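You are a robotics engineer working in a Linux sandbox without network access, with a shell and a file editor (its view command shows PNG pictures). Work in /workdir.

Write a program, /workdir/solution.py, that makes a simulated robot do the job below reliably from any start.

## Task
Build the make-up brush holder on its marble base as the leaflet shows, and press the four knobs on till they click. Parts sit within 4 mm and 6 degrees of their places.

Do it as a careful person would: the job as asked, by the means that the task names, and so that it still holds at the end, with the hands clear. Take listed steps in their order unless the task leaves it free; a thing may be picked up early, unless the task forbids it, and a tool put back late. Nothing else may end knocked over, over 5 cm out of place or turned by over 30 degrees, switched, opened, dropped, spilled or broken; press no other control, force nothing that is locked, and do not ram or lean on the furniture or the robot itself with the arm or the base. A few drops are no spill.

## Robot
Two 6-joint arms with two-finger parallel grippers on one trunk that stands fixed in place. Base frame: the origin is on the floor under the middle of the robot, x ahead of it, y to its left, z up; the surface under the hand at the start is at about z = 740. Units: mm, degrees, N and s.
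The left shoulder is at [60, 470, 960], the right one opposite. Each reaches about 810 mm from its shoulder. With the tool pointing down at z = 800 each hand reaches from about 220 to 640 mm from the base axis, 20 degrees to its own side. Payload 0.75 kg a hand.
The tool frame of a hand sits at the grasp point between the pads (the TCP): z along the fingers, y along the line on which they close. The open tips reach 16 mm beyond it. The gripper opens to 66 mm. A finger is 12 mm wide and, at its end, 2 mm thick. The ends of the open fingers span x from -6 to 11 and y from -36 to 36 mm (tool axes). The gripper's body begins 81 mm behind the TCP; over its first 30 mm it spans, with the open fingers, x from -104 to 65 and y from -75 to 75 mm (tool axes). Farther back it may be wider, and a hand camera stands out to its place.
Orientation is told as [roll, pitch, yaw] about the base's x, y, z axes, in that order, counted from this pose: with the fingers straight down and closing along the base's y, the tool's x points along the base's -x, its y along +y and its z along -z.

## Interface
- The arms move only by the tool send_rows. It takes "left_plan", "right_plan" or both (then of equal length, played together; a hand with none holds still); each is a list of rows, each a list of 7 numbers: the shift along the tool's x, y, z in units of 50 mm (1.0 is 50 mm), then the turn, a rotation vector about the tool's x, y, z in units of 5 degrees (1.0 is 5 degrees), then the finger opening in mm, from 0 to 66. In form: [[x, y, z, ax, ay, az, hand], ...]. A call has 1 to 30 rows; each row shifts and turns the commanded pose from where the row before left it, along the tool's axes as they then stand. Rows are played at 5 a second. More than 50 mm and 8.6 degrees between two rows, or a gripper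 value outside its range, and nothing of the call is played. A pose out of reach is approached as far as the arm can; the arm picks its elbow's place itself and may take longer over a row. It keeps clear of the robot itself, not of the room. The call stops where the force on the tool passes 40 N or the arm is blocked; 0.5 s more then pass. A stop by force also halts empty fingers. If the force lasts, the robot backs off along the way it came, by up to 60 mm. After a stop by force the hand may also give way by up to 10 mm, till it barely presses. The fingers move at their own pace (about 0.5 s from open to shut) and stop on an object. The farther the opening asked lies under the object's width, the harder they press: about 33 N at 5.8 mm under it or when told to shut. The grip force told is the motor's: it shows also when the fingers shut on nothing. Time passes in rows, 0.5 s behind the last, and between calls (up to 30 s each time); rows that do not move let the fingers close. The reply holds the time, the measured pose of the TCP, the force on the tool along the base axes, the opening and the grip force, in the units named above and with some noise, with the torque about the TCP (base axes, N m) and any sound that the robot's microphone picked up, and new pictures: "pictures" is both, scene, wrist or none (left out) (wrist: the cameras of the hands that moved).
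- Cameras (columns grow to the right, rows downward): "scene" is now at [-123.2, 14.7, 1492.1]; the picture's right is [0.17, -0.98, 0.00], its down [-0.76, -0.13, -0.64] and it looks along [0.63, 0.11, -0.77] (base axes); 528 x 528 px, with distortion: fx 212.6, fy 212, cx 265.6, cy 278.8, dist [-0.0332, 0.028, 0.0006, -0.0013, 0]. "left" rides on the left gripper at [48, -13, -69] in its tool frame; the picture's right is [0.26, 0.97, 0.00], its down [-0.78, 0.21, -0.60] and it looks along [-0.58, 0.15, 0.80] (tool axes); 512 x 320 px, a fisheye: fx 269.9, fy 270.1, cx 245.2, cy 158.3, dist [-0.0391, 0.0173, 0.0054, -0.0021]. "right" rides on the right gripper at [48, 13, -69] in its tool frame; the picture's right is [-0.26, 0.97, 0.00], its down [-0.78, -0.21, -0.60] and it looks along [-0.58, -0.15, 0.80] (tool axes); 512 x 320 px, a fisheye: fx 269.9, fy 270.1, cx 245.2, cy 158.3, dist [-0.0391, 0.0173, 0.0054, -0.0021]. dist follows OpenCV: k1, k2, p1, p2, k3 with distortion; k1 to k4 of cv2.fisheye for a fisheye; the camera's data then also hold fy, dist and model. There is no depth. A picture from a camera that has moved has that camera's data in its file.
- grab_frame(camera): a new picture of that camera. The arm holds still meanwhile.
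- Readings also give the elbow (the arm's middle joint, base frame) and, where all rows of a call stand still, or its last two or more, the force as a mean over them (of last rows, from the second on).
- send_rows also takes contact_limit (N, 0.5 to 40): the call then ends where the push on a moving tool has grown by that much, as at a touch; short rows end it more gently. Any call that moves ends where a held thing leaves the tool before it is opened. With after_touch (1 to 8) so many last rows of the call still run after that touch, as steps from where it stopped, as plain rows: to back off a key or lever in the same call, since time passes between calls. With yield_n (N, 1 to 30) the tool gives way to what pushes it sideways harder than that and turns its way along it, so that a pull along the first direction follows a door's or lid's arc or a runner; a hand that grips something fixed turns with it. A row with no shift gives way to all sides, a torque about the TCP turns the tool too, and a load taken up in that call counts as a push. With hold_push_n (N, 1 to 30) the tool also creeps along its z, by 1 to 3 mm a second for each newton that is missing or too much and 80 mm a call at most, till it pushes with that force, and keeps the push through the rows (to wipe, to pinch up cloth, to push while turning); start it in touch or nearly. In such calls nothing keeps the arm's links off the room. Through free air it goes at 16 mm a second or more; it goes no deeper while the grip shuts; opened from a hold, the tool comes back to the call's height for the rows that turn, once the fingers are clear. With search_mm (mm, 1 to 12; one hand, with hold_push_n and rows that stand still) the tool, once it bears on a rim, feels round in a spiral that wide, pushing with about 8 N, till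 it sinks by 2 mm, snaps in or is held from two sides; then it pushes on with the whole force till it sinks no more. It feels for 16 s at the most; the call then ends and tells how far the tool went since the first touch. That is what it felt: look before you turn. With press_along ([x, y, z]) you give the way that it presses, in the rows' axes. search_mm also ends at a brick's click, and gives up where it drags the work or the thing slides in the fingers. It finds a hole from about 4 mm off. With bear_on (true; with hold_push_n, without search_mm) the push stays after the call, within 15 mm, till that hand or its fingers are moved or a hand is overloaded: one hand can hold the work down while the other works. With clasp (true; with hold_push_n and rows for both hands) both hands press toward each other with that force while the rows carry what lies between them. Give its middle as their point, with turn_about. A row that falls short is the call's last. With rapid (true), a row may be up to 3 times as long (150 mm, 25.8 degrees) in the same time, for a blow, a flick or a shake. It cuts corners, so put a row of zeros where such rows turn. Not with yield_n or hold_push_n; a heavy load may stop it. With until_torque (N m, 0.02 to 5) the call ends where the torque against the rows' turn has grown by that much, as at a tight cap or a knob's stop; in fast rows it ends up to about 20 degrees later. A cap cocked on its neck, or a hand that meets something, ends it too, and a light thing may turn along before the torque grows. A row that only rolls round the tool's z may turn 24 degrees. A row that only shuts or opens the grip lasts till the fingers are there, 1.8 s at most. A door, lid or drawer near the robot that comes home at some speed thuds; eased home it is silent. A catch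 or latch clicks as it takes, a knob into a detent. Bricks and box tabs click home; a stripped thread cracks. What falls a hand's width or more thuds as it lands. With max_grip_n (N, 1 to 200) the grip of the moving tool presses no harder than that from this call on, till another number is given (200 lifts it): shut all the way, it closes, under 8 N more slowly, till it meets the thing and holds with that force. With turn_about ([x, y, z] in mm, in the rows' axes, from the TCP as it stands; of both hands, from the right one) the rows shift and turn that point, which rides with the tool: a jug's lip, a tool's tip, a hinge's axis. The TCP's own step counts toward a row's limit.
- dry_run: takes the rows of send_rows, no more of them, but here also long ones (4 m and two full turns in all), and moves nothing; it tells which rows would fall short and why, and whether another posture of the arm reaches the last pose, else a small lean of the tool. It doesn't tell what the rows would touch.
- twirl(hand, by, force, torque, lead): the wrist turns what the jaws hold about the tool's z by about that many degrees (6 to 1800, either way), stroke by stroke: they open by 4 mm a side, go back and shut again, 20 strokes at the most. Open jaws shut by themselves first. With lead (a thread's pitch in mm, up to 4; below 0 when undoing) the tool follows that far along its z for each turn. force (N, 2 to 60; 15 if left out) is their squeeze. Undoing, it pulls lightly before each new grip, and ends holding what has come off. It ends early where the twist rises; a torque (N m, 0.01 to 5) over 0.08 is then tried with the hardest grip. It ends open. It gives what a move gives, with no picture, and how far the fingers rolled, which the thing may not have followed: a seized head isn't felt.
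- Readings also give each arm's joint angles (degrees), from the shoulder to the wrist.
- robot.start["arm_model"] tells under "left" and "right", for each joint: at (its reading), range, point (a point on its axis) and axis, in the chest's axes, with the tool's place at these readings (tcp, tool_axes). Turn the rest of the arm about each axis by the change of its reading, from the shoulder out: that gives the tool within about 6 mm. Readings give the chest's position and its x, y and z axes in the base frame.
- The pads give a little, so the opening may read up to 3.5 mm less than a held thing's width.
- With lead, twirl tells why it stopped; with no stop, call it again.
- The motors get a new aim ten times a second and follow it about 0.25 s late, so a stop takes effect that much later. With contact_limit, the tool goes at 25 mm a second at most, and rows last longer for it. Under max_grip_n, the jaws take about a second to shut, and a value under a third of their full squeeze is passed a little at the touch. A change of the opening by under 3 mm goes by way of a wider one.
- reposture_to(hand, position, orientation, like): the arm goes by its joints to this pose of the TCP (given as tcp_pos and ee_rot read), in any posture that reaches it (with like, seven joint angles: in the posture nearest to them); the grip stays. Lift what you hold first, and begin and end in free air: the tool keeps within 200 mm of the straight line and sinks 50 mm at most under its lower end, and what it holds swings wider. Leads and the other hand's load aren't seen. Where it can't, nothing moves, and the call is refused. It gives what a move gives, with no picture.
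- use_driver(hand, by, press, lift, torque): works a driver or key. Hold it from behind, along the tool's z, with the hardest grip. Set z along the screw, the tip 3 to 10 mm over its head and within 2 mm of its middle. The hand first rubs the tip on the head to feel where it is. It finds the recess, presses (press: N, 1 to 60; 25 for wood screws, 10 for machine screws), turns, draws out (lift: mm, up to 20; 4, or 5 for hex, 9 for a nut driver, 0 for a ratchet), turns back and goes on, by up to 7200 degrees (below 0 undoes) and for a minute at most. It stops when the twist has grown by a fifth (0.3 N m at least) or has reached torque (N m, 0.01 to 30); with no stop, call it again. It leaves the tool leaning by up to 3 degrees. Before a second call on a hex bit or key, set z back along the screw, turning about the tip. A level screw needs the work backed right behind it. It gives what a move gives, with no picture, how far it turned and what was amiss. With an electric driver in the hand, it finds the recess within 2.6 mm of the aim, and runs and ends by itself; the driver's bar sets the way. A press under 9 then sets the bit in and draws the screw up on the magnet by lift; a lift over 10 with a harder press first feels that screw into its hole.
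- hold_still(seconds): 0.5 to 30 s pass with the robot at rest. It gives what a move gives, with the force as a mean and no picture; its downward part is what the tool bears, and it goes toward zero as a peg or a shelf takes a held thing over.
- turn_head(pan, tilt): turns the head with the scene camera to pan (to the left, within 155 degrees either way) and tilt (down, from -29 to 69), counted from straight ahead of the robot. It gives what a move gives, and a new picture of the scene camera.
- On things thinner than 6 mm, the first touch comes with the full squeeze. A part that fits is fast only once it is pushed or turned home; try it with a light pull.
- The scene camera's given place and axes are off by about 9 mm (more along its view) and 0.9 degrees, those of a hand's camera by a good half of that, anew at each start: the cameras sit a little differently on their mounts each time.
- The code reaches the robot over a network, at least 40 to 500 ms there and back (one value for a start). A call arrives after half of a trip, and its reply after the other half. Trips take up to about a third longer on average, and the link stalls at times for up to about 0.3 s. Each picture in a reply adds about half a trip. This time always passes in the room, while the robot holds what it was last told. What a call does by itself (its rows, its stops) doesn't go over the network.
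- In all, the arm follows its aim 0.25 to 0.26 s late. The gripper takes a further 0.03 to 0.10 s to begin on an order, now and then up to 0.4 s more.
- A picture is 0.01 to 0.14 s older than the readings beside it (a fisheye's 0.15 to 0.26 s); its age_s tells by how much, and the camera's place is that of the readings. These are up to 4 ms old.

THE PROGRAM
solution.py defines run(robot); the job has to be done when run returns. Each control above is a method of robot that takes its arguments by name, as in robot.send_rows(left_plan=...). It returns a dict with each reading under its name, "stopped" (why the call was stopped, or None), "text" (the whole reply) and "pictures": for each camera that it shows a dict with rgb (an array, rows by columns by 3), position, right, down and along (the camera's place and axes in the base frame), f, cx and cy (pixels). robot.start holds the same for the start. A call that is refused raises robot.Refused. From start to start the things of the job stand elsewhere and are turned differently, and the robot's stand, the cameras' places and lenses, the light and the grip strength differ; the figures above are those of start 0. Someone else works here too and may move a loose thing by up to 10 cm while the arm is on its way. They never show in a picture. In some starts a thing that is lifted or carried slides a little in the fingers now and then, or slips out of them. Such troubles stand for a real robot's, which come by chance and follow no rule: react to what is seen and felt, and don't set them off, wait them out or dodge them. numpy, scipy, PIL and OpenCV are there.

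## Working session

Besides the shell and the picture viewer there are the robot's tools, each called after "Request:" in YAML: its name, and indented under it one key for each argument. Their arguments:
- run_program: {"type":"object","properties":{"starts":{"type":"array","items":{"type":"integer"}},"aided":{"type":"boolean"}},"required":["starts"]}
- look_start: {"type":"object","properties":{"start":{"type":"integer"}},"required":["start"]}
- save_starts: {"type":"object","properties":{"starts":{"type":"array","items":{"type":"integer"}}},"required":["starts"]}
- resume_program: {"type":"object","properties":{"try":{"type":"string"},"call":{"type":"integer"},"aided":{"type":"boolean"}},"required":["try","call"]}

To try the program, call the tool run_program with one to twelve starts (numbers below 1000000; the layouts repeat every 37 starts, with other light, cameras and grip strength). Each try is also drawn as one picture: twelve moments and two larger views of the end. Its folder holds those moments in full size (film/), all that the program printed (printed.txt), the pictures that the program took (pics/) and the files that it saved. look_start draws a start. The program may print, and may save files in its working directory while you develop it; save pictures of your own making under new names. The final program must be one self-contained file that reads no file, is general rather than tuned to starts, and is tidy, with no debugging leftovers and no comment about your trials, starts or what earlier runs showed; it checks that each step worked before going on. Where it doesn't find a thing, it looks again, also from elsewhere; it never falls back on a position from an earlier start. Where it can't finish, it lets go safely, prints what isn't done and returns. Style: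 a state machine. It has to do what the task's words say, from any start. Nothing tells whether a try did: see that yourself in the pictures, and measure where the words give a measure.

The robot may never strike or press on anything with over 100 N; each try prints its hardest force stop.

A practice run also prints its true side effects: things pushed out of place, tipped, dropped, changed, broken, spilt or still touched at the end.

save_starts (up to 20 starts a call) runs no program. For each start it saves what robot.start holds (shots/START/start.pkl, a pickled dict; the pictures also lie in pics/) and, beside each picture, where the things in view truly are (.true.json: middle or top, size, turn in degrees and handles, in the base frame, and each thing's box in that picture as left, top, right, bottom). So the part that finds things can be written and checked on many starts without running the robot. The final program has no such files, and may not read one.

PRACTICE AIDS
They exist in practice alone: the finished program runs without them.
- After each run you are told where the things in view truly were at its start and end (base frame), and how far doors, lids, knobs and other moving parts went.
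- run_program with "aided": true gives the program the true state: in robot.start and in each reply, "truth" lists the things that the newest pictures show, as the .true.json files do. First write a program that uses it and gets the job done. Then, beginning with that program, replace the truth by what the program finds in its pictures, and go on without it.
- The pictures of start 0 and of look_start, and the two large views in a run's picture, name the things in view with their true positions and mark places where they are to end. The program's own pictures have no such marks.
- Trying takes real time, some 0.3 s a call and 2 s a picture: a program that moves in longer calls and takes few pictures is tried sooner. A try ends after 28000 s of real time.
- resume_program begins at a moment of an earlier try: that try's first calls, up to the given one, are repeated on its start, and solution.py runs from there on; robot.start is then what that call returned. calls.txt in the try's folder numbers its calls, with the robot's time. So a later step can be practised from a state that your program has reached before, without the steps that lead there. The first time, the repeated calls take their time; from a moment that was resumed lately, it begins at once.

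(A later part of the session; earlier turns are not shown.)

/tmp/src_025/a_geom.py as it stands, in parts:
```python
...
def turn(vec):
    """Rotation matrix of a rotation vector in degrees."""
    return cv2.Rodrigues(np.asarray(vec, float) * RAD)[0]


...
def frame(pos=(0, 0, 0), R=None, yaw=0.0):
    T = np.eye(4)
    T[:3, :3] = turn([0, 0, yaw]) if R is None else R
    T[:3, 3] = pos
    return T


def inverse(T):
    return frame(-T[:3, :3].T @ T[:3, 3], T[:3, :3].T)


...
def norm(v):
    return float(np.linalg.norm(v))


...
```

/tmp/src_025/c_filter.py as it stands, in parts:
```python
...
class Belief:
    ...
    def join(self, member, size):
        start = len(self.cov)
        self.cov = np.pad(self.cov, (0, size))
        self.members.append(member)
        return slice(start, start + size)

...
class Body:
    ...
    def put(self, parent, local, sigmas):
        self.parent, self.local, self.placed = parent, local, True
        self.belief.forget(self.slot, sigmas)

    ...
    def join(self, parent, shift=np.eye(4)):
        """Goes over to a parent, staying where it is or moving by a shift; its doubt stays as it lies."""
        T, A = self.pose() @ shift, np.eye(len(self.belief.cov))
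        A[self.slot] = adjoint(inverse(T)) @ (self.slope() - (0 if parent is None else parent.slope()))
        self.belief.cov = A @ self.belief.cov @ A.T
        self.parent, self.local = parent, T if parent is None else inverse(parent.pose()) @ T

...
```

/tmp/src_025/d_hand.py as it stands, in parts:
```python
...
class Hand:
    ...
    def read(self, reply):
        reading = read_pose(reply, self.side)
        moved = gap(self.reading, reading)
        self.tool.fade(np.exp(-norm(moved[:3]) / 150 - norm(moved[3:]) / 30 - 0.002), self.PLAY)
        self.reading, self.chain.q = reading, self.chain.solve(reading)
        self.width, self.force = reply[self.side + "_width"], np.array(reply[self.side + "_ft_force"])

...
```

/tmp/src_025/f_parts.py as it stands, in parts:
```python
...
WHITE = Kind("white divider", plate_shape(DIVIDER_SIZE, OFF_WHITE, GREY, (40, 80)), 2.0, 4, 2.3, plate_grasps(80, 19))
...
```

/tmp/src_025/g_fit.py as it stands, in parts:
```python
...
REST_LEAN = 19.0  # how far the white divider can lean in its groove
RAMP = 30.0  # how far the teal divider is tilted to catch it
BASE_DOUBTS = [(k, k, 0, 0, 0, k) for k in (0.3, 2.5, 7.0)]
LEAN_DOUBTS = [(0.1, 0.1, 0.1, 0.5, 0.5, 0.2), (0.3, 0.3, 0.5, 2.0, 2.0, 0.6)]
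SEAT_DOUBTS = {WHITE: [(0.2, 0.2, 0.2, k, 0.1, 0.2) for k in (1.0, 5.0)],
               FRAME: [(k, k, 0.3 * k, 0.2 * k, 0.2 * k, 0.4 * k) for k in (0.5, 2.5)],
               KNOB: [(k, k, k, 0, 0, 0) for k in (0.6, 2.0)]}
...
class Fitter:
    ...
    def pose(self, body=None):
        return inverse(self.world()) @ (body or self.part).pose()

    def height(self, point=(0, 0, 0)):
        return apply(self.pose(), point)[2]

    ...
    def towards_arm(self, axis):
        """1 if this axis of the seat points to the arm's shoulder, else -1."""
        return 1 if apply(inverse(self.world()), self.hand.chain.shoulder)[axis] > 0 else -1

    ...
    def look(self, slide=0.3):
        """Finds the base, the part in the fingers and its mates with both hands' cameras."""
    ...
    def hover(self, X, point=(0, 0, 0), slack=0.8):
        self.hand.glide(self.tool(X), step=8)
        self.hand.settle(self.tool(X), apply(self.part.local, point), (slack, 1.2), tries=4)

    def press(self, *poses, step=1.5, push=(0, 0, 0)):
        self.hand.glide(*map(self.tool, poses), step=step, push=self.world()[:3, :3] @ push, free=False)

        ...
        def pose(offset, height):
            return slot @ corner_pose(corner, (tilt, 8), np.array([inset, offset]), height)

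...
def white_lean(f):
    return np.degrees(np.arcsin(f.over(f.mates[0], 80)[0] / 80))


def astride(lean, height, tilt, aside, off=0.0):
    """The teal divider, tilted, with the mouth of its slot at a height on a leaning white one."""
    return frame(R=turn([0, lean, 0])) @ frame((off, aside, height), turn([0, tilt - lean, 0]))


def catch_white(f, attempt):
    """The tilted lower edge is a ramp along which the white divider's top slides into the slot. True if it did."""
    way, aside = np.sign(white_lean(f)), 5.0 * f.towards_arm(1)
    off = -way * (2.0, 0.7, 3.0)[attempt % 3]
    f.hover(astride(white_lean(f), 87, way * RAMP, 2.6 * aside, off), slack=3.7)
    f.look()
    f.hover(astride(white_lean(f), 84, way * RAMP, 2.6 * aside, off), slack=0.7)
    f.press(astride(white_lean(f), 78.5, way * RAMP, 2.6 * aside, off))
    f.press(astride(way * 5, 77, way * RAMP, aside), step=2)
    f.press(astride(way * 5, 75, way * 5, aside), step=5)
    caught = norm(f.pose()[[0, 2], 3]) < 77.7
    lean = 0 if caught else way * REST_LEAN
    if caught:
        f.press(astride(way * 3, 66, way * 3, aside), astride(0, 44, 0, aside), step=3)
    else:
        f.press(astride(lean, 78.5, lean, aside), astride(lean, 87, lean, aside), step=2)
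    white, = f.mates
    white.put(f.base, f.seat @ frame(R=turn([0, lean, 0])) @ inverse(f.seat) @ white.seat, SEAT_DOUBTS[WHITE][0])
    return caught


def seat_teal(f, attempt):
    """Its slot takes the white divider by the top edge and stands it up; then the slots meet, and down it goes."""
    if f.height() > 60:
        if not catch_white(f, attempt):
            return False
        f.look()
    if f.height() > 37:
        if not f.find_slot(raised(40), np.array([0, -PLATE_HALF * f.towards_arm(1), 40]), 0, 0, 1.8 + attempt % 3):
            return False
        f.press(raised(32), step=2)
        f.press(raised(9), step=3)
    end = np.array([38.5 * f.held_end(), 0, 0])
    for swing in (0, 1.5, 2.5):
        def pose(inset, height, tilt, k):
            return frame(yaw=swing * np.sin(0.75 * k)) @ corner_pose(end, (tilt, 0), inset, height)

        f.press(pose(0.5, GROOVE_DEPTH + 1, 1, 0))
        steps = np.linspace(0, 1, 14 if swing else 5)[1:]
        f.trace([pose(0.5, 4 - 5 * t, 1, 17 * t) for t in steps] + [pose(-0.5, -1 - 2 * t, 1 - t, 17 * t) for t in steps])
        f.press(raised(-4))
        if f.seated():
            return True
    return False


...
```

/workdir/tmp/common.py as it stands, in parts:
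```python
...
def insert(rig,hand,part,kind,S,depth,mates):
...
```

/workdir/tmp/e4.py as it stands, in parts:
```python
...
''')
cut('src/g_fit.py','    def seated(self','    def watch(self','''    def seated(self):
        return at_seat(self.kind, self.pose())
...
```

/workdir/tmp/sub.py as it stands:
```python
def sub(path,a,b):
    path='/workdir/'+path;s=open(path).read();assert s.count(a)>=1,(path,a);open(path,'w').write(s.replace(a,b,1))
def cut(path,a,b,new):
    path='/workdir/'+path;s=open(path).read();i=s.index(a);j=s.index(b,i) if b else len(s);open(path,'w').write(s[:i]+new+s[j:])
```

View /tmp/m.jpg

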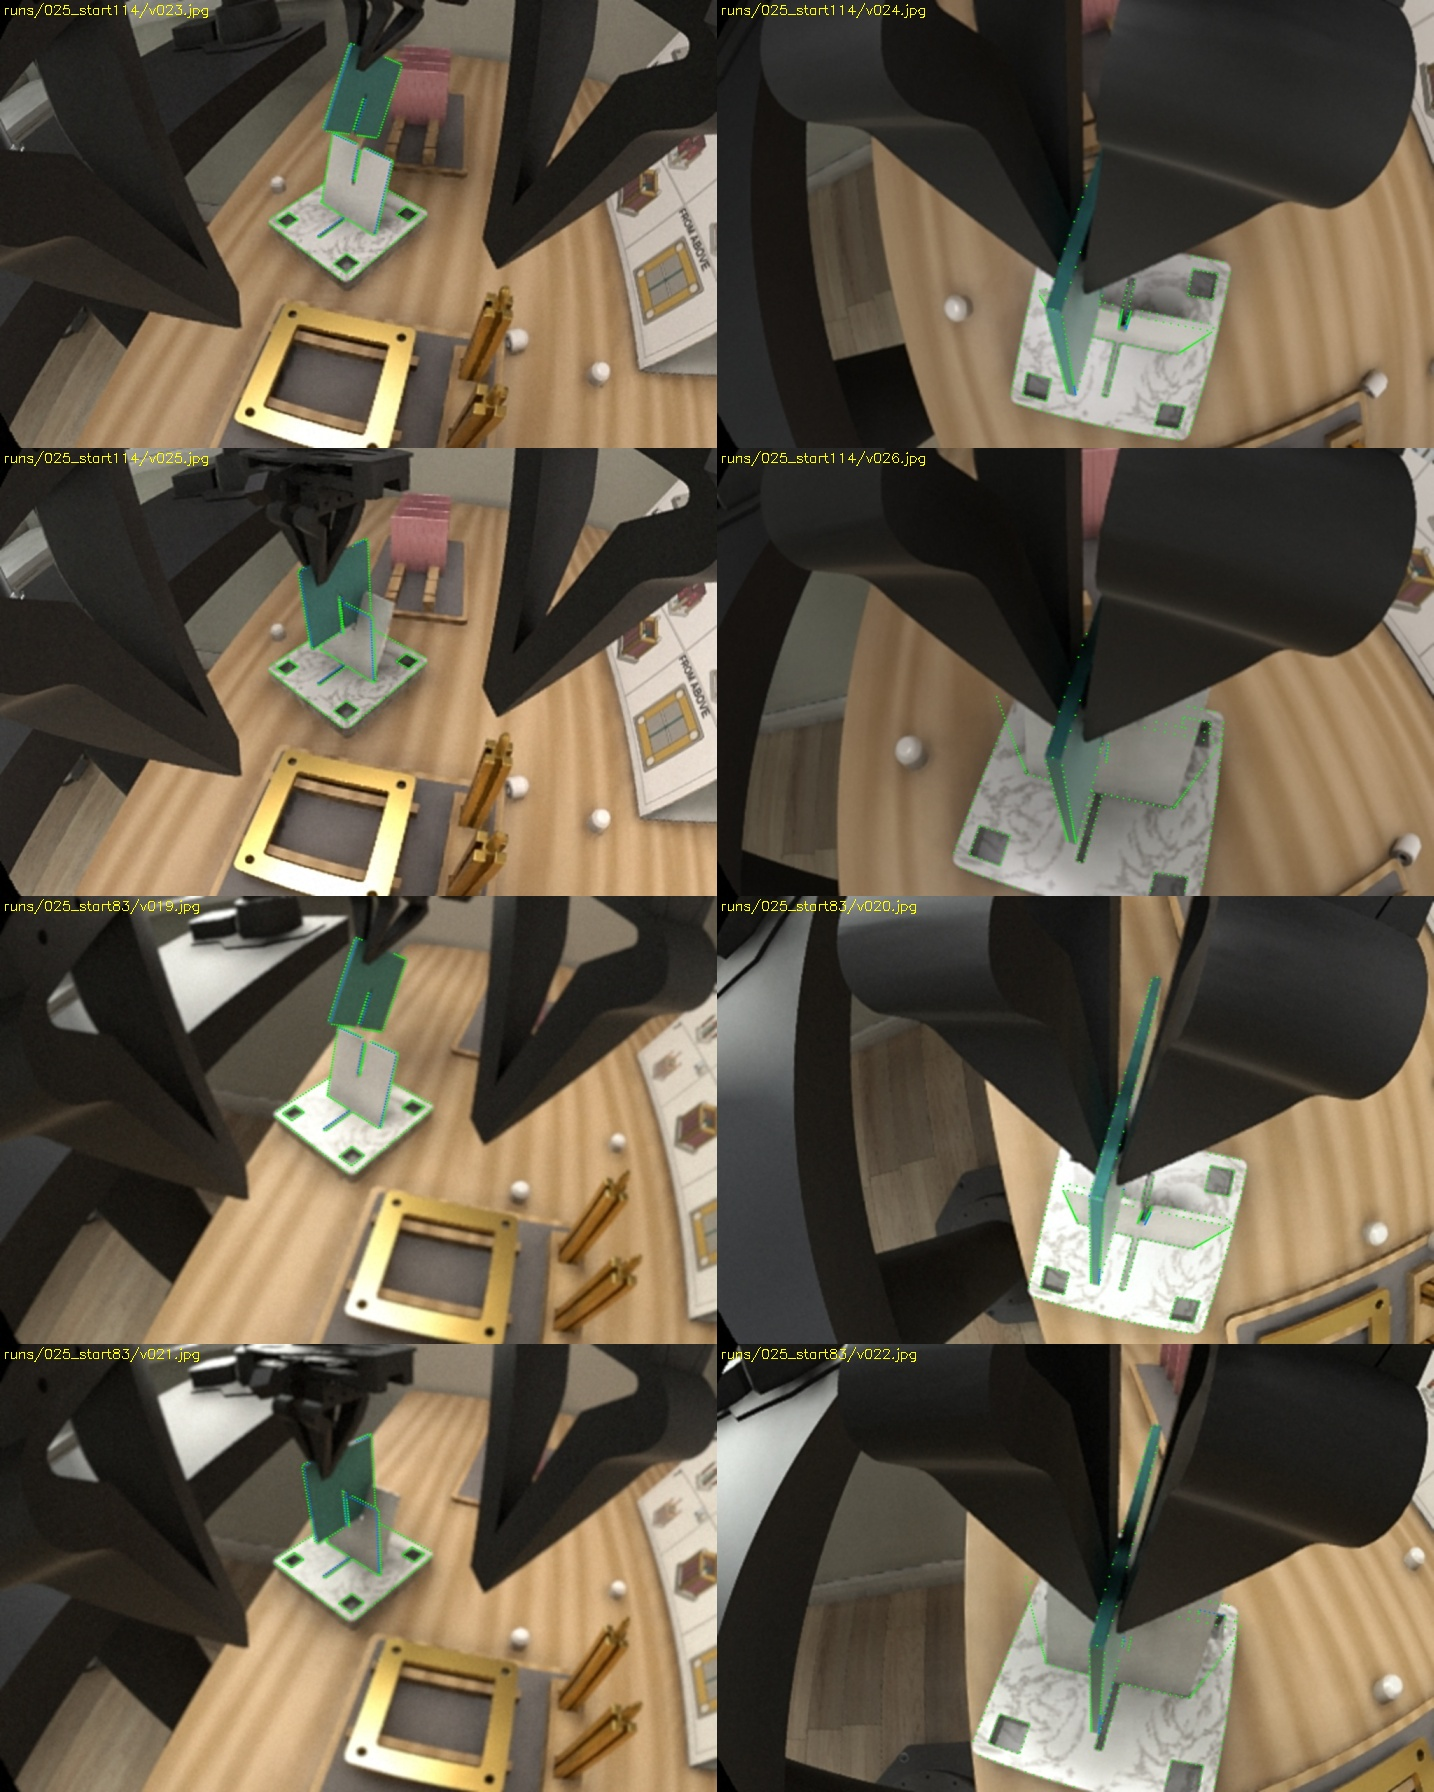

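```bash
cd /workdir && cat > tmp/t40.py <<'E'
import re,glob,numpy as np
def nums(l):return [float(x) for x in re.findall(r'-?\d+\.\d*',l[l.index('[',2):l.index(']',l.index('[',2))])]
for d in sorted(glob.glob('runs/02[0-5]_*')):
    try:L=open(d+'/log.txt').read().split('\n')
    except:continue
    k=[i for i,l in enumerate(L) if '== seat teal divider 0' in l]
    if not k:continue
    L=L[k[0]:k[0]+14]
    P=[nums(l) for l in L if re.match(r'\[\d+ \d+s\] (press|hover)',l)][1:6]
    if len(P)<5:continue
    s=np.sign(P[0][0]);t=np.sign(P[0][1])
    V=[l for l in L if 'white' in l and ' v' in l]
    w=V[1][V[1].rindex('white'):][:22] if len(V)>1 else ''
    print(d[5:].replace('start',''),' | '.join('%5.1f %4.1f %4.1f'%(p[0]*s,p[1]*t,p[2]) for p in P),w)
E
python tmp/t40.py; grep -n "PLATE_HALF\|SLOT\|GROOVE" src/b_shapes.py | head -20
```

```text
022_3  26.4 13.5 79.4 |  24.5 13.9 74.0 |   5.4  3.5 77.2 |   4.4  4.6 75.6 |  -1.6  4.8 44.2 white ABSENT r!0.24/3 
024_40  25.5 11.7 82.3 |  24.0 12.4 77.2 |   7.4  5.1 77.0 |   5.2  3.1 75.5 |  -1.1  5.9 43.2 white  r:0.32/6 l:0.46
024_43  27.4 12.5 79.9 |  26.3 11.6 77.3 |   6.9  4.9 76.4 |   4.9  4.4 75.2 |  -1.7  3.9 45.0 white  r:0.35/3 l:0.36
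024_45  26.0 12.8 79.7 |  23.9 11.5 77.2 |   7.7  4.2 76.6 |   6.5  4.3 75.7 |   1.1  5.1 43.9 white  r:0.47/3 l:0.44
024_47  25.3 12.7 79.9 |  23.8 12.6 76.0 |   6.5  4.9 76.6 |   5.0  3.9 75.3 |  -1.2  4.9 44.4 white  r:0.35/6 l:0.40
024_49  24.8 12.6 80.3 |  23.4 12.2 75.3 |   6.5  5.1 76.3 |   6.2  4.8 73.8 |  -0.6  5.1 43.6 white  r:0.49/4 l:0.34
024_50  25.9 13.2 79.9 |  23.8 12.9 75.1 |   7.3  3.6 78.3 |   5.8  3.5 75.4 |  -0.7  2.8 44.9 white  r:0.36/4 l!0.29
024_51  24.8 13.2 80.9 |  23.8 12.5 74.6 |   6.2  4.4 76.1 |   5.4  4.8 74.7 |  -0.4  5.1 45.4 white  r:0.35/5 l:0.38
024_52  25.2 13.0 79.5 |  24.1 14.5 74.2 |   7.5  5.1 77.0 |   5.6  4.8 75.6 |  -1.4  4.6 45.1 white  r:0.39/4 l:0.54
024_53  25.6 13.6 81.1 |  24.4 13.1 75.4 |   8.3  5.1 76.4 |   6.3  4.2 75.8 |  -0.6  4.6 45.4 white ABSENT r!0.25/5 
024_54  24.9 12.7 80.4 |  24.0 13.1 74.3 |   7.5  4.7 77.9 |   4.9  4.0 76.9 |  -1.1  3.1 45.3 white  r:0.32/5 l:0.31
024_55  25.2 12.6 79.7 |  24.4 12.4 76.0 |   7.1  4.1 77.1 |   5.9  4.6 75.1 |   0.3  4.7 44.1 white  r:0.49/12 l:0.3
024_85  26.0 13.1 79.6 |  24.0 13.2 74.6 |   7.5  6.4 76.7 |   5.4  5.6 73.3 |  -1.3  5.8 41.5 white  r:0.49/4 l:0.60
025_114  25.8 12.8 80.2 |  25.5 12.5 76.4 |   8.0  2.5 78.0 |   6.5  3.4 76.9 |   1.3  2.4 46.5 white ABSENT r!0.23/5 
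025_74  26.9 13.4 78.5 |  24.0 13.6 76.9 |   5.8  5.5 77.2 |   5.2  5.9 75.0 |  -1.7  6.1 44.1 white  r:0.38/5 l:0.43
025_75  25.5 13.5 80.0 |  25.1 13.0 75.8 |   8.8  5.7 77.8 |   7.2  4.5 75.4 |   0.8  4.7 45.4 white  r!0.20/5 l:0.42
025_76  25.2 12.8 80.0 |  22.7 11.5 77.6 |   6.0  4.8 76.9 |   5.0  3.8 75.2 |  -1.2  4.3 44.5 white  r:0.43/6 l:0.43
025_77  25.4 13.3 79.0 |  24.1 12.6 77.4 |   4.8  4.1 76.8 |   3.3  4.0 75.6 |  -1.1  2.4 46.1 white ABSENT r!0.15/3 
025_78  24.6 13.3 80.4 |  24.0 11.6 76.1 |   7.3  4.1 77.3 |   5.9  3.7 75.8 |  -1.2  2.8 44.9 white  r:0.40/3 l!0.26
025_79  26.1 13.0 79.8 |  24.8 11.6 76.9 |   6.6  4.1 78.7 |   6.1  4.2 73.8 |  -1.0  4.7 43.5 white  r!0.22/5 l:0.35
025_80  25.8 12.9 80.3 |  24.4 13.2 75.6 |   7.5  5.0 77.2 |   5.7  4.9 74.7 |  -0.6  4.3 44.1 white  r:0.34/5 l:0.35
025_81  27.1 13.0 79.2 |  23.7 12.0 74.7 |   7.2  5.4 76.2 |   5.9  3.8 74.1 |  -0.3  3.2 43.4 white  r:0.36/5 l!0.26
025_83  25.3 13.3 79.8 |  24.5 12.6 75.6 |   6.2  3.5 77.5 |   4.9  3.9 74.7 |  -1.4  2.6 45.3 white ABSENT r!0.11/5 
025_87  25.8 12.9 80.9 |  25.6 12.5 75.5 |   7.1  3.4 78.1 |   6.0  4.5 75.5 |  -1.5  3.4 45.3 white  r:0.41/5 l:0.45
025_93  24.7 13.4 79.0 |  24.1 12.0 77.9 |   6.0  4.7 77.0 |   5.5  6.6 75.8 |  -1.8  4.5 44.6 white  r:0.42/4 l:0.39
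20:GROOVE_HALF, GROOVE_WIDTH, GROOVE_DEPTH = 38.9, 3.8, 4.0
22:PLATE_HALF = 1.5
134:    w, n = GROOVE_WIDTH / 2, GROOVE_HALF
148:    w, h, t = size[0] / 2, size[1], PLATE_HALF
```

```bash
cd /workdir && cat src/c_filter.py
```

```text
# ---------------------------------------------------------------- what is known of the poses

class Belief:
    """A Kalman filter over the arms' errors and the poses of the cameras and the parts."""

    def __init__(self):
        self.cov = np.zeros((0, 0))
        self.members = []

    def join(self, member, size):
        start = len(self.cov)
        self.cov = np.pad(self.cov, (0, size))
        self.members.append(member)
        return slice(start, start + size)

    def forget(self, slot, sigmas):
        self.cov[slot, :] = self.cov[:, slot] = 0
        self.cov[slot, slot] = np.diag(np.square(np.asarray(sigmas, float)))

    def root(self):
        values, vectors = np.linalg.eigh((self.cov + self.cov.T) / 2)
        keep = values > 1e-9
        return vectors[:, keep] * np.sqrt(values[keep])

    def correct(self, change):
        for member in self.members:
            member.correct(change[member.slot])

    def save(self):
        return [member.local.copy() for member in self.members], self.cov.copy()

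    def restore(self, saved):
        for member, local in zip(self.members, saved[0]):
            member.local = local.copy()
        self.cov = saved[1].copy()


class Body:
    """A frame whose pose in its parent's frame is uncertain."""

    def __init__(self, belief, name, shape=None):
        self.belief, self.name, self.shape = belief, name, shape
        self.slot = belief.join(self, 6)
        self.parent, self.local, self.placed = None, np.eye(4), False

    def put(self, parent, local, sigmas):
        self.parent, self.local, self.placed = parent, local, True
        self.belief.forget(self.slot, sigmas)

    def found(self):
        return self.placed and (not isinstance(self.parent, Body) or self.parent.found())

    def loosen(self, sigmas, about=None):
        """Adds doubt along the axes of this frame, or of the world pose given."""
        A = np.eye(6) if about is None else adjoint(inverse(self.pose()) @ about)
        self.belief.cov[self.slot, self.slot] += A @ np.diag(np.square(sigmas)) @ A.T

    def fade(self, keep, sigmas):
        """Lets a small random offset drift on."""
        self.local = twist(keep * twist_of(self.local))
        self.belief.cov[self.slot, :] *= keep
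        self.belief.cov[:, self.slot] *= keep
        self.loosen(np.sqrt(1 - keep ** 2) * np.asarray(sigmas))

    def join(self, parent, shift=np.eye(4)):
        """Goes over to a parent, staying where it is or moving by a shift; its doubt stays as it lies."""
        T, A = self.pose() @ shift, np.eye(len(self.belief.cov))
        A[self.slot] = adjoint(inverse(T)) @ (self.slope() - (0 if parent is None else parent.slope()))
        self.belief.cov = A @ self.belief.cov @ A.T
        self.parent, self.local = parent, T if parent is None else inverse(parent.pose()) @ T

    def correct(self, change):
        self.local = self.local @ twist(change)

    def pose(self):
        return self.local if self.parent is None else self.parent.pose() @ self.local

    def place(self):
        return self.pose()[:3, 3]

    def slope(self):
        """How the pose's twist about the world's origin depends on the filter's state."""
        A = np.zeros((6, len(self.belief.cov))) if self.parent is None else self.parent.slope()
        A[:, self.slot] += adjoint(self.pose())
        return A


class Chain:
    """An arm's kinematics; its state holds the joints' offsets and how they give under weight."""

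    UPPER, FOREARM, HAND = np.array([59.6, 0.0, 300.0]), 300.0, 199.7
    LOWEST = np.array([-120, -60, 35, -130, 14, -168])
    HIGHEST = np.array([120, 68.5, 165, 130, 120, 168])
    ERRORS = [0, 0, 0, 0, 0, 0, 0.02, -0.1, -0.2, -0.2]
    ERROR_SIGMAS = [1.1, 0.9, 0.9, 2.6, 1.8, 2.6, 0.05, 0.12, 0.3, 0.5]

    def __init__(self, belief, shoulder):
        self.belief, self.slot, self.shoulder = belief, belief.join(self, 10), shoulder
        self.local = np.array(self.ERRORS)
        belief.forget(self.slot, self.ERROR_SIGMAS)
        self.q, self.cache = np.zeros(6), (None, None)

    def walk(self, q):
        """The tool's pose, and the joints' points and axes, at angles q."""
        waist = turn([0, 0, q[0]])
        fore = waist @ turn([0, q[1] + q[2], 0])
        rolled = fore @ turn([0, 0, q[3]])
        R = rolled @ turn([0, q[4], 0]) @ turn([0, 0, q[5]])
        elbow = self.shoulder + waist @ turn([0, q[1], 0]) @ self.UPPER
        wrist = elbow + self.FOREARM * fore[:, 2]
        points = np.array([self.shoulder, self.shoulder, elbow, wrist, wrist, wrist])
        axes = np.array([UP, waist[:, 1], waist[:, 1], fore[:, 2], rolled[:, 1], R[:, 2]])
        return frame(wrist + self.HAND * R[:, 2], R), points, axes

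    def forward(self, q):
        return self.walk(q)[0]

    def solve(self, T):
        """The angles that give pose T with the elbow up; a stretched arm if it is too far."""
        x, y, h = T[:3, 3] - self.HAND * T[:3, 2] - self.shoulder
        a, b, r = norm(self.UPPER), self.FOREARM, np.hypot(x, y)
        crook = np.arctan2(self.UPPER[0], self.UPPER[2])
        bend = np.arccos(np.clip((r * r + h * h - a * a - b * b) / (2 * a * b), -1, 1))
        lift = np.arctan2(r, h) - np.arctan2(b * np.sin(bend), a + b * np.cos(bend))
        q = np.degrees([np.arctan2(y, x), lift - crook, bend + crook])
        M = (turn([0, 0, q[0]]) @ turn([0, q[1] + q[2], 0])).T @ T[:3, :3]
        wrist = [np.arctan2(M[1, 2], M[0, 2]), np.arccos(np.clip(M[2, 2], -1, 1)), np.arctan2(M[2, 1], -M[2, 0])]
        return np.r_[q, np.degrees(wrist)]

    def allows(self, q):
        return bool((q > self.LOWEST).all() and (q < self.HIGHEST).all())

    def jacobian(self, q, point):
        _, points, axes = self.walk(q)
        return np.r_[np.cross(axes, point - points).T * RAD, axes.T]

    def loads(self, q):
        """The rough torques of the arm's weight on the four joints that bear it."""
        T, points, axes = self.walk(q)
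        arms = np.array([points[2], points[3], apply(T, (-8, 0, -110))]) - points[1:5, None]
        masses = np.array([(0.55, 0.6, 0.85), (0, 0.6, 0.85), (0, 0, 0.85), (0, 0, 0.85)])
        moment = (arms * masses[..., None]).sum(1)
        return (moment[:, 0] * axes[1:5, 1] - moment[:, 1] * axes[1:5, 0]) * 0.00981

    def error(self, q):
        """True angles less read angles."""
        return self.local[:6] + np.r_[0, self.local[6:] * self.loads(q), 0]

    def loosen(self):
        """Gives up some of what has been learnt of the joints' offsets."""
        self.belief.cov[self.slot, self.slot] += np.diag(np.square(0.45 * np.array(self.ERROR_SIGMAS)))

    def correct(self, change):
        self.local = self.local + change

    def pose(self):
        key = self.q.tobytes() + self.local.tobytes()
        if self.cache[0] != key:
            self.cache = key, self.forward(self.q + self.error(self.q))
        return self.cache[1]

    def slope(self):
        J = self.jacobian(self.q + self.error(self.q), np.zeros(3))
        A = np.zeros((6, len(self.belief.cov)))
        A[:, self.slot] = np.c_[J, J[:, 1:5] * self.loads(self.q)]
        return A


def blocked(eye, points, bodies):
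    """Tells which points lie behind a part."""
    result = np.zeros(len(points), bool)
    for body in bodies if len(points) else ():
        into = inverse(body.pose())
        origin = apply(into, eye)
        ray = apply(into, points) - origin + 1e-9
        boxes = np.reshape(body.shape.boxes, (-1, 2, 3))
        a, b = (boxes[:, None, 0] + 0.2 - origin) / ray, (boxes[:, None, 1] - 0.2 - origin) / ray
        enter, leave = np.minimum(a, b).max(-1), np.maximum(a, b).min(-1)
        result |= ((enter < leave) & (enter < 1) & (leave > 0)).any(0)
    return result


class View:
    """One picture, and the fit of the parts' edges to it."""

    PIXEL_SIGMA, FAR = 0.4, 5000.0

    def __init__(self, pic, camera, bodies, hulls):
        self.pic, self.camera, self.bodies, self.belief = pic, camera, bodies, camera.belief
        self.image = cv2.GaussianBlur(pic["rgb"].astype(np.float32), (0, 0), 0.6)
        self.rng = np.random.default_rng(0)
        depth = np.where(cv2.blur(pic["rgb"].max(-1), (3, 3)) < 7, 0, self.depth_of(hulls))
        self.depth = cv2.erode(depth, np.ones((7, 7), np.uint8), borderValue=0)
        self.hidden = (self.depth < self.FAR).astype(np.uint8)
        self.support = self.exposed = 0.0

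    def pixels(self, points):
        return project(self.pic, apply(inverse(self.camera.pose()), points))

    def cells(self, points):
        """The columns and rows at which points show, and whether they are in the picture."""
        u, v = np.moveaxis(np.round(self.pixels(points)).astype(int), -1, 0)
        inside = (u >= 0) & (u < self.image.shape[1]) & (v >= 0) & (v < self.image.shape[0])
        return u * inside, v * inside, inside

    def depth_of(self, hulls):
        """For each pixel, how far away the nearest of the convex pieces is."""
        rows, columns = self.image.shape[:2]
        lines = rays(self.pic, np.dstack(np.meshgrid(np.arange(0.5, columns, 2), np.arange(0.5, rows, 2))))
        depth, into = np.full(len(lines), self.FAR, np.float32), inverse(self.camera.pose())
        for hull in hulls:
            points = apply(into, hull)
            middle = points.mean(0)
            radius = np.linalg.norm(points - middle, axis=1).max()
            near = np.flatnonzero(np.linalg.norm(np.cross(lines, middle), axis=1) < radius)
            planes = np.unique(ConvexHull(points).equations.round(5), axis=0)
            slant = planes[:, :3] @ lines[near].T + 1e-12
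            hit = -planes[:, 3:] / slant
            enter, leave = np.where(slant < 0, hit, 0).max(0), np.where(slant > 0, hit, self.FAR).min(0)
            depth[near] = np.minimum(depth[near], np.where(enter < leave, enter, self.FAR))
        return cv2.resize(depth.reshape(rows // 2, -1), (columns, rows), interpolation=cv2.INTER_NEAREST)

    def edges(self, bodies):
        """The visible edge points of the bodies (pixel, normal, contrast, depth), their shares and slopes."""
        C = self.camera.pose()
        rows = []
        for k, body in enumerate(bodies):
            T = body.pose()
            r = body.shape.seen_from(apply(inverse(T), C[:3, 3]))
            R = T[:3, :3].T
            rows.append(np.c_[apply(T, r[:, :3]), r[:, 3:6] @ R, r[:, 6:9] @ R, r[:, 9:], np.full(len(r), k)])
        r = np.concatenate(rows)
        u, v, inside = self.cells(r[:, :3])
        front = np.linalg.norm(r[:, :3] - C[:3, 3], axis=1) - 3
        keep = inside & (self.depth[v, u] > front) & (unit(r[:, :3] - C[:3, 3]) @ C[:3, 2] > 0.3)
        keep[keep] = ~blocked(C[:3, 3], r[keep, :3], {*self.bodies, *bodies})
        r, uv, front = r[keep], self.pixels(r[keep, :3]), front[keep]
        rate = np.stack([self.pixels(r[:, :3] + 0.05 * e) - uv for e in np.eye(3)], -1) / 0.05
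        along = np.einsum("nij,nj->ni", rate, r[:, 3:6])
        normal = unit(np.c_[-along[:, 1], along[:, 0]])
        pull = np.einsum("ni,nij->nj", normal, rate)
        sign = np.where((pull * r[:, 6:9]).sum(1) < 0, -1.0, 1.0)[:, None]
        normal, pull = normal * sign, pull * sign
        spacing = np.linalg.norm(along, axis=1) * r[:, 13]
        share = r[:, 12] * np.clip(spacing / 1.5, 0.1, 1) * self.clearness(uv, normal, spacing, r[:, 14] > 0)
        lever = np.c_[pull, np.cross(r[:, :3], pull) * RAD]
        slope, owner, own = np.zeros((len(r), len(self.belief.cov))), r[:, 15].astype(int), self.camera.slope()
        for k, body in enumerate(bodies):
            slope[owner == k] = lever[owner == k] @ (body.slope() - own)
        keep = share > 0
        return np.c_[uv, normal, r[:, 9:12], front][keep], share[keep], slope[keep]

    @staticmethod
    def clearness(uv, normal, spacing, rim):
        """Less trust for edge points with a parallel edge right beside them."""
        uv, normal = uv.astype(np.float32), normal.astype(np.float32)
        tangent = np.c_[-normal[:, 1], normal[:, 0]]
        across = abs(normal @ uv.T - (normal * uv).sum(1)[:, None])
        along = abs(tangent @ uv.T - (tangent * uv).sum(1)[:, None])
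        near = (across < 2.8) & (along < 0.6 * spacing[None]) & (abs(normal @ normal.T) > 0.9)
        np.fill_diagonal(near, False)
        return np.where(near.any(1), np.where(rim, 0.35, 0.1), 1.0)

    def peaks(self, marks, reach):
        """Offsets and merits of the strongest steps in colour along each edge point's normal."""
        uv, normal, contrast, depth = np.split(marks, [2, 4, 7], axis=1)
        steps = np.arange(-reach - 1.5, reach + 1.51, 0.5)
        line = uv[:, None] + normal[:, None] * steps[None, :, None]
        side = np.c_[-normal[:, 1], normal[:, 0]][:, None]
        profile = sum(sample(self.image, line + side * k) for k in (-1.5, 0, 1.5)) / 3
        change = profile[:, 3:] - profile[:, :-3]
        change = (change[:, 1:] + change[:, :-1]) / 2
        size = np.linalg.norm(change, axis=-1)
        relative = change / (profile[:, 2:-2] + 18)
        plain = np.sqrt(np.square(relative).mean(-1))
        fitting = (relative * contrast[:, None]).sum(-1)
        strength = np.where(fitting > -0.25 * plain, 0.7 * plain + np.maximum(fitting, 0), 0.25 * plain)
        strength[sample(self.depth, line[:, 2:-2], True) < depth] = 0
        a, b, c = size[:, :-2], size[:, 1:-1], size[:, 2:]
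        merit = np.square(strength[:, 1:-1])
        merit = merit / (merit + 0.09 ** 2) * ((b >= a) & (b > c))
        offset = steps[3:-3] + 0.25 * (a - c) / np.minimum(a - 2 * b + c, -1e-6)
        best = np.argsort(-merit, axis=1)[:, :int(3 + reach / 3)]
        return np.take_along_axis(offset, best, 1), np.take_along_axis(merit, best, 1)

    def settle(self, z, B, base, share, offset, merit, widths):
        """Lets the edges slide into the nearest peaks; gives state, information and matches."""
        for width in widths:
            miss = offset - (B @ z - base)[:, None]
            near = merit * np.exp(-0.5 * np.square(miss / width))
            total = near.sum(1)
            weight = share * total / (total + 0.25) / max(self.PIXEL_SIGMA, 0.6 * width) ** 2
            pull = (near * miss).sum(1) / (total + 1e-9)
            information = np.eye(len(z)) + B.T @ (B * weight[:, None])
            z = z + np.linalg.solve(information, B.T @ (weight * pull) - z)
        return z, information, near.max(1)

    def search(self, B, share, offset, merit, reach):
        """The state, among many drawn from the prior, whose edges best meet the peaks."""
        scale = np.sqrt(np.square(B).sum(1).mean())
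        widths = [w for w in (4.0, 2.6, 1.7, 1.1) if w < 0.5 * scale] + [0.9, 0.9]
        grid = np.arange(-reach, reach + 0.1, 0.5)
        table = (merit[..., None] * np.exp(-0.5 * np.square((offset[..., None] - grid) / widths[0]))).max(1)
        table = ((table - table.mean(1, keepdims=True)) * share[:, None]).astype(np.float32)
        table[:, [0, -1]] = 0
        draws = self.rng.normal(0, 1.3, (int(np.clip(400 * scale, 300, 5000)), B.shape[1]))
        draws[:, 8:] *= 0.4
        draws[0] = 0
        cells = np.clip(((draws @ B.T).astype(np.float32) + reach) * 2 + 0.5, 0, len(grid) - 1).astype(np.int32)
        scores = table[np.arange(len(B)), cells].sum(1) - 0.05 * np.square(draws[:, :8]).sum(1)
        results = []
        for k in [0, *np.argsort(-scores)[:int(np.clip(4 * scale, 6, 24))]]:
            z, _, match = self.settle(draws[k], B, 0.0, share, offset, merit, np.repeat(widths, 2))
            results.append((share @ match - 0.12 * z @ z, z))
        return max(results, key=lambda result: result[0])[1]

    def fit(self, bodies, need=0.4, least=3.0):
        """Updates the belief from the bodies' edges; False, and no change, if they are not there."""
        saved, root = self.belief.save(), self.belief.root()
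        marks, share, slope = self.edges(bodies)
        self.support, self.exposed = 0.0, share.sum()
        if share.sum() < least:
            return False
        B = slope @ root
        reach = int(np.clip(3.5 * np.sqrt(np.square(B).sum(1)).max(), 4, 45))
        _, values, modes = np.linalg.svd(B, full_matrices=False)
        modes = modes[:max(1, int((values > 0.05 * np.sqrt(len(B))).sum()))].T
        few = slice(None, None, 1 + len(B) // 700)
        z = modes @ self.search((B @ modes)[few], share[few] * few.step, *self.peaks(marks[few], reach), reach)
        self.belief.correct(root @ z)
        for widths in ((1.6, 1.6, 1.2, 1.0), (1.0, 0.8, 0.7, 0.7, 0.7)):
            marks, share, slope = self.edges(bodies)
            if share.sum() < least:
                self.belief.restore(saved)
                return False
            B = slope @ root
            new, information, match = self.settle(z, B, B @ z, share, *self.peaks(marks, 4), widths)
            self.belief.correct(root @ (new - z))
            z = new
        self.support, self.exposed = share @ match / share.sum(), share.sum()
        if self.support < need or norm(z) > 7.5:
            self.belief.restore(saved)
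            return False
        self.belief.cov = root @ np.linalg.solve(information, root.T)
        return True


def guess(body, doubt, about=None, shift=np.eye(4)):
    """A function that moves the body by the shift and makes its pose less certain."""
    def make():
        body.join(body.parent, shift)
        body.loosen(doubt, about)

    return make


def confirm(views, body, guesses, need=0.3, enough=0.52, bias=0.07):
    """Fits a body under one guess after another until it matches well enough, and keeps the best.

    The first guess is favoured by the bias. Gives the number of the guess kept, counted from 1,
    False if the body is not there, and None if it is hidden.
    """
    belief = body.belief
    start, most, chosen = belief.save(), -np.inf, False
    for number, make in enumerate(guesses, 1):
        belief.restore(start)
        make()
        fitted = [view for view in views if view.fit([body], need if number == 1 else max(need, 0.4))]
        total = sum(view.exposed for view in views)
        matched = sum(view.support * view.exposed for view in fitted)
        quality = (matched - 0.3 * sum(view.exposed for view in fitted)) / (total + 4)
        if number == 1:
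            best, exposed = belief.save(), max(view.exposed for view in views)
        if fitted and quality > most + (bias if chosen == 1 else 0.01):
            best, most, chosen = belief.save(), quality, number
        if exposed < 3 or matched > enough * total:
            break
    belief.restore(best)
    return chosen or (False if exposed > 5 else None)
```

```bash
cd /workdir && cat tmp/sub.py && python - <<'E'
import sys;sys.path.insert(0,'tmp')
from sub import *
cut('src/g_fit.py','def catch_white(f, attempt):','    if f.height() > 37:','''def expect_lean(f, lean):
    white, = f.mates
    white.put(f.base, f.seat @ frame(R=turn([0, lean, 0])) @ inverse(f.seat) @ white.seat, SEAT_DOUBTS[WHITE][0])


def holds_white(f):
    return norm(f.pose()[[0, 2], 3]) < 78.3 and abs(white_lean(f)) < 12


def catch_white(f, attempt):
    """The tilted lower edge is a ramp along which the white divider's top slides into the slot.

    It keeps well aside of the white divider's own slot, which would let that one fall back.
    """
    way, aside = np.sign(white_lean(f)), ASIDE * f.towards_arm(1)
    off = -way * (2.0, 0.7, 3.0)[attempt % 3]
    f.hover(astride(white_lean(f), 87, way * RAMP, 1.7 * aside, off), slack=3.7)
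    f.look()
    f.hover(astride(white_lean(f), 84, way * RAMP, 1.7 * aside, off), slack=0.7)
    f.press(astride(white_lean(f), 78.5, way * RAMP, 1.7 * aside, off))
    f.press(astride(way * 5, 77, way * RAMP, aside), step=2)
    f.press(astride(way * 5, 75, way * 5, aside), step=5)
    expect_lean(f, np.degrees(np.arcsin(f.pose()[0, 3] / 76)))
    f.look()
    if not holds_white(f):
        lean = way * REST_LEAN
        f.press(astride(lean, 78.5, lean, aside), astride(lean, 87, lean, aside), step=2)
        expect_lean(f, lean)


def seat_teal(f, attempt):
    """Its slot takes the white divider by the top edge and stands it up; then the slots meet, and down it goes."""
    if f.height() > 60:
        if not holds_white(f):
            catch_white(f, attempt)
        if not holds_white(f):
            return False
        lean, aside = 0.6 * white_lean(f), ASIDE * f.towards_arm(1)
        f.press(astride(lean, 66, lean, aside), astride(0, 44, 0, aside), step=3)
        expect_lean(f, 0)
        f.look()
''')
sub('src/g_fit.py',"RAMP = 30.0  # how far the teal divider is tilted to catch it\n","RAMP = 30.0  # how far the teal divider is tilted to catch it\nASIDE = 9.5  # how far off the white one's middle it does so\n")
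E
sed -n '/^def expect_lean/,/^    end = np.array/p' src/g_fit.py | tail -22
for d in runs/02[45]_*; do awk '/== release teal/{p=1} p&&/== check/{getline;print FILENAME,substr($0,index($0,"teal"),110);exit}' $d/log.txt; done | cut -c6-
```

```text
def sub(path,a,b):
    path='/workdir/'+path;s=open(path).read();assert s.count(a)>=1,(path,a);open(path,'w').write(s.replace(a,b,1))
def cut(path,a,b,new):
    path='/workdir/'+path;s=open(path).read();i=s.index(a);j=s.index(b,i) if b else len(s);open(path,'w').write(s[:i]+new+s[j:])
        lean = way * REST_LEAN
        f.press(astride(lean, 78.5, lean, aside), astride(lean, 87, lean, aside), step=2)
        expect_lean(f, lean)


def seat_teal(f, attempt):
    """Its slot takes the white divider by the top edge and stands it up; then the slots meet, and down it goes."""
    if f.height() > 60:
        if not holds_white(f):
            catch_white(f, attempt)
        if not holds_white(f):
            return False
        lean, aside = 0.6 * white_lean(f), ASIDE * f.towards_arm(1)
        f.press(astride(lean, 66, lean, aside), astride(0, 44, 0, aside), step=3)
        expect_lean(f, 0)
        f.look()
    if f.height() > 37:
        if not f.find_slot(raised(40), np.array([0, -PLATE_HALF * f.towards_arm(1), 40]), 0, 0, 1.8 + attempt % 3):
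            return False
        f.press(raised(32), step=2)
        f.press(raised(9), step=3)
    end = np.array([38.5 * f.held_end(), 0, 0])
024_start40/log.txt teal  r:0.51/8 l:0.57/18; white  r:0.32/8 l:0.45/18 r!0.32/8 l:0.45/18 r!0.05/6 l!0.04/18;
024_start43/log.txt teal  r:0.55/8 l:0.57/17; white  r:0.55/8 l!0.29/19 r:0.56/8 l!0.29/19 r!0.08/6 l!0.14/19;
024_start45/log.txt teal  r:0.68/10 l:0.48/18; white  r:0.56/8 l:0.51/18;
024_start47/log.txt teal  r:0.72/10 l:0.50/17; white  r:0.59/8 l!0.28/19 r:0.60/8 l!0.27/19 r!0.06/6 l!0.10/19;
024_start49/log.txt teal  r:0.76/12 l:0.60/17; white  r:0.60/5 l:0.39/19 r:0.61/5 l!0.39/19 r!0.21/6 l!0.13/19;
024_start50/log.txt teal  r:0.68/7 l:0.49/18; white  r:0.65/8 l:0.41/18 r:0.65/8 l:0.41/18 r!0.08/8 l!0.05/12;
024_start51/log.txt teal  r:0.80/10 l:0.57/17; white  r:0.69/8 l:0.42/19 r:0.69/8 l:0.42/19 r!0.13/8 l!0.12/19;
024_start52/log.txt teal  r:0.68/12 l:0.55/19; white  r:0.59/5 l:0.52/17;
024_start53/log.txt teal  r:0.62/7 l:0.56/16; white  r:0.30/8 l:0.33/18 r!0.30/8 l!0.33/18 r!0.06/6 l!0.21/19;
024_start54/log.txt teal  r:0.74/9 l:0.52/17; white  r:0.60/8 l:0.39/18 r:0.60/8 l!0.39/18 r!0.10/8 l!0.10/19;
024_start55/log.txt teal  r:0.82/12 l:0.59/17; white  r:0.74/14 l:0.43/19;
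024_start85/log.txt teal  r:0.70/12 l:0.55/17; white  r:0.69/6 l:0.58/18;
025_start74/log.txt teal  r:0.65/8 l:0.52/17; white  r:0.56/10 l:0.46/18 r:0.55/10 l:0.46/18 r!0.06/7 l!0.15/19;
025_start75/log.txt teal  r:0.67/8 l:0.58/17; white  r:0.47/8 l:0.39/18 r:0.47/8 l!0.39/18 r!0.10/5 l!0.06/12;
025_start76/log.txt teal  r:0.71/8 l:0.63/17; white  r:0.47/8 l:0.44/18 r:0.46/8 l:0.45/18 r!0.26/8 l!0.10/19;
025_start77/log.txt teal  r:0.60/7 l:0.50/17; white  r!0.25/8 l:0.37/18 r!0.25/8 l!0.37/18 r!0.04/7 l!0.15/19;
025_start78/log.txt teal  r:0.66/9 l:0.44/19 r:0.66/9 l:0.43/19; white  r:0.40/8 l:0.32/18 r!0.40/8 l!0.32/18 r!0.08/5 l!0.02/12;
025_start79/log.txt teal  r:0.75/9 l:0.60/17; white  r:0.51/8 l!0.27/18 r:0.51/8 l!0.27/18 r!0.07/5 l!0.07/12;
025_start80/log.txt teal  r:0.61/10 l:0.50/17; white  r:0.61/8 l!0.26/18 r:0.61/8 l!0.27/18 r!0.12/5 l!0.07/18;
025_start81/log.txt teal  r:0.71/8 l:0.54/17; white  r:0.42/8 l:0.41/19 r:0.42/8 l:0.40/19 r!0.07/8 l!0.05/14;
025_start83/log.txt teal  r!0.04/7 l:0.36/11 r!0.05/6 l!0.36/11; white ABSENT r!0.04/8 l!0.11/18 r!0.08/8 l!0.27/10 r!0.05/7 l!0.1
025_start87/log.txt teal  r:0.73/9 l:0.62/19; white  r:0.63/8 l:0.57/18;
025_start93/log.txt teal  r:0.74/12 l:0.57/18; white  r:0.54/5 l:0.39/18 r:0.54/5 l!0.39/18 r!0.14/6 l!0.11/19;
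```

```bash
cd /workdir && awk '/== seat post 0/{p=1} p' runs/025_start87/log.txt | head -52 | cut -c1-200
```

```text
[122 182s] == seat post 0
[123 184s] press [-6.8 -0.1 14.7 -0.2  2.5 -0.7]
[127 188s] hover [ 3.6  3.2 16.6  6.2 -5.9 -0.2]
[128 190s] press [ 2.9  3.8 12.2  6.2 -6.1  0. ]
[129 190s] press [-2.3 -1.3 10.9  5.7 -5.9  0.2]
[130 191s] press [ 0.6 -1.6 11.7  6.  -6.6 -0. ]
[131 192s] press [-0.3 -2.3 11.5  6.  -6.1 -0.3]
[132 193s] press [ 0.5 -2.9 11.5  5.9 -6.3 -0.6]
[133 193s] press [-0.9 -3.7 11.1  5.9 -6.  -0.4]
[134 194s] press [-0.6 -3.9 11.2  6.2 -6.2 -0.5]
[135 195s] press [-1.2 -5.1 10.8  6.2 -6.1 -0.8]
[136 196s] press [-0.7 -5.8 10.9  5.9 -6.2 -0.8]
       v31 marbl  l:0.82/24 r!0.00/0; post  r:0.38/13 l:0.70/11 r:0.42/13 l:0.70/11 r!0.39/12 l:0.72/10;
[137 197s] look [ 1.3 -5.  10.7  6.2 -7.  -1.1] [0.6 0.9 0.5]
[137 197s] == seat post 1
[138 198s] press [ 1.2 -4.4 14.5  6.2 -6.8 -1. ]
[142 202s] hover [ 2.9  3.1 15.9  6.  -6.   0. ]
[143 204s] press [ 2.6  3.4 11.2  6.1 -5.7 -0. ]
[144 204s] press [-0.9  1.  11.1  5.9 -6.   0.5]
[145 205s] press [ 0.  -0.9 10.8  6.3 -6.1 -0.1]
[146 206s] press [-0.4 -1.5 10.6  6.3 -5.9 -0.5]
[147 207s] press [-0.1 -1.8 10.7  6.1 -6.1 -0.2]
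[148 208s] press [-0.7 -2.4 10.5  6.3 -5.8 -0.8]
[149 208s] press [-1.  -3.2 10.3  6.3 -6.  -0.5]
[150 209s] press [-3.  -4.7  9.7  5.9 -5.6 -0.7]
[151 210s] press [-2.9 -5.5  9.9  6.1 -5.9 -0.8]
       v33 marbl  l:0.81/24 r!0.00/0; post  r:0.32/13 l:0.66/11 r!0.34/13 l:0.71/11 r!0.32/12 l:0.71/10;
[152 211s] look [ 0.6 -5.  10.   6.5 -7.7 -1.2] [0.6 0.9 0.5]
[152 211s] == seat post 2
[153 213s] press [ 0.3 -5.  17.7  6.4 -7.7 -1.3]
[155 215s] hover [ 3.4 -4.7 16.5 -6.1 -6.  -0.2]
[156 217s] press [ 3.5 -3.5 12.7 -6.2 -6.1  0.3]
[157 218s] press [-3.5 -0.5 12.4 -5.8 -5.4  0.2]
[158 218s] press [-2.1 -0.2 12.5 -5.8 -6.3 -0. ]
[159 219s] press [-3.   0.6 12.6 -5.8 -5.8  0.3]
[160 220s] press [-0.6  1.3 12.5 -6.  -6.1  0.3]
[161 221s] press [-1.   2.1 12.2 -6.  -5.8  0.7]
[162 222s] press [-0.7  2.3 12.3 -6.  -5.9  0.6]
[163 222s] press [-1.2  3.6 11.9 -6.1 -5.7  0.6]
[164 223s] press [-0.1  5.  12.1 -5.9 -6.   0.8]
       v35 marbl  l:0.82/23 r!0.00/0; post  r:0.64/13 l:0.54/18 r:0.73/12 l!0.30/15 r:0.72/12 l!0.30/15;
[165 224s] look [ 3.4  4.6 13.7 -6.2 -8.5  0.7] [0.6 0.7 0.5]
[165 224s] == change_view
[167 226s] == carry
       v37 marbl  l:0.85/24 r!0.00/0; post  r:0.63/13 l:0.54/17 r:0.65/13 l:0.54/17 r:0.73/12 l!0.32/17;
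[168 227s] look [ 3.9  5.2 14.2 -6.3 -8.9  0.9] [0.8 0.6 0.5]
[168 227s] == seat post 3
[173 232s] hover [ 3.6 -2.7 16.4 -6.  -5.8 -0.2]
[174 234s] press [ 4.9 -1.7 12.7 -5.9 -6.1  0.4]
[175 235s] press [-1.8  0.3 10.9 -6.  -5.7  0.2]
[176 237s] press [ 0.8  0.5  6.6 -3.2 -3.5  0.1]
[177 239s] press [-0.3  0.7  0.   0.1  0.1  0.4]
```

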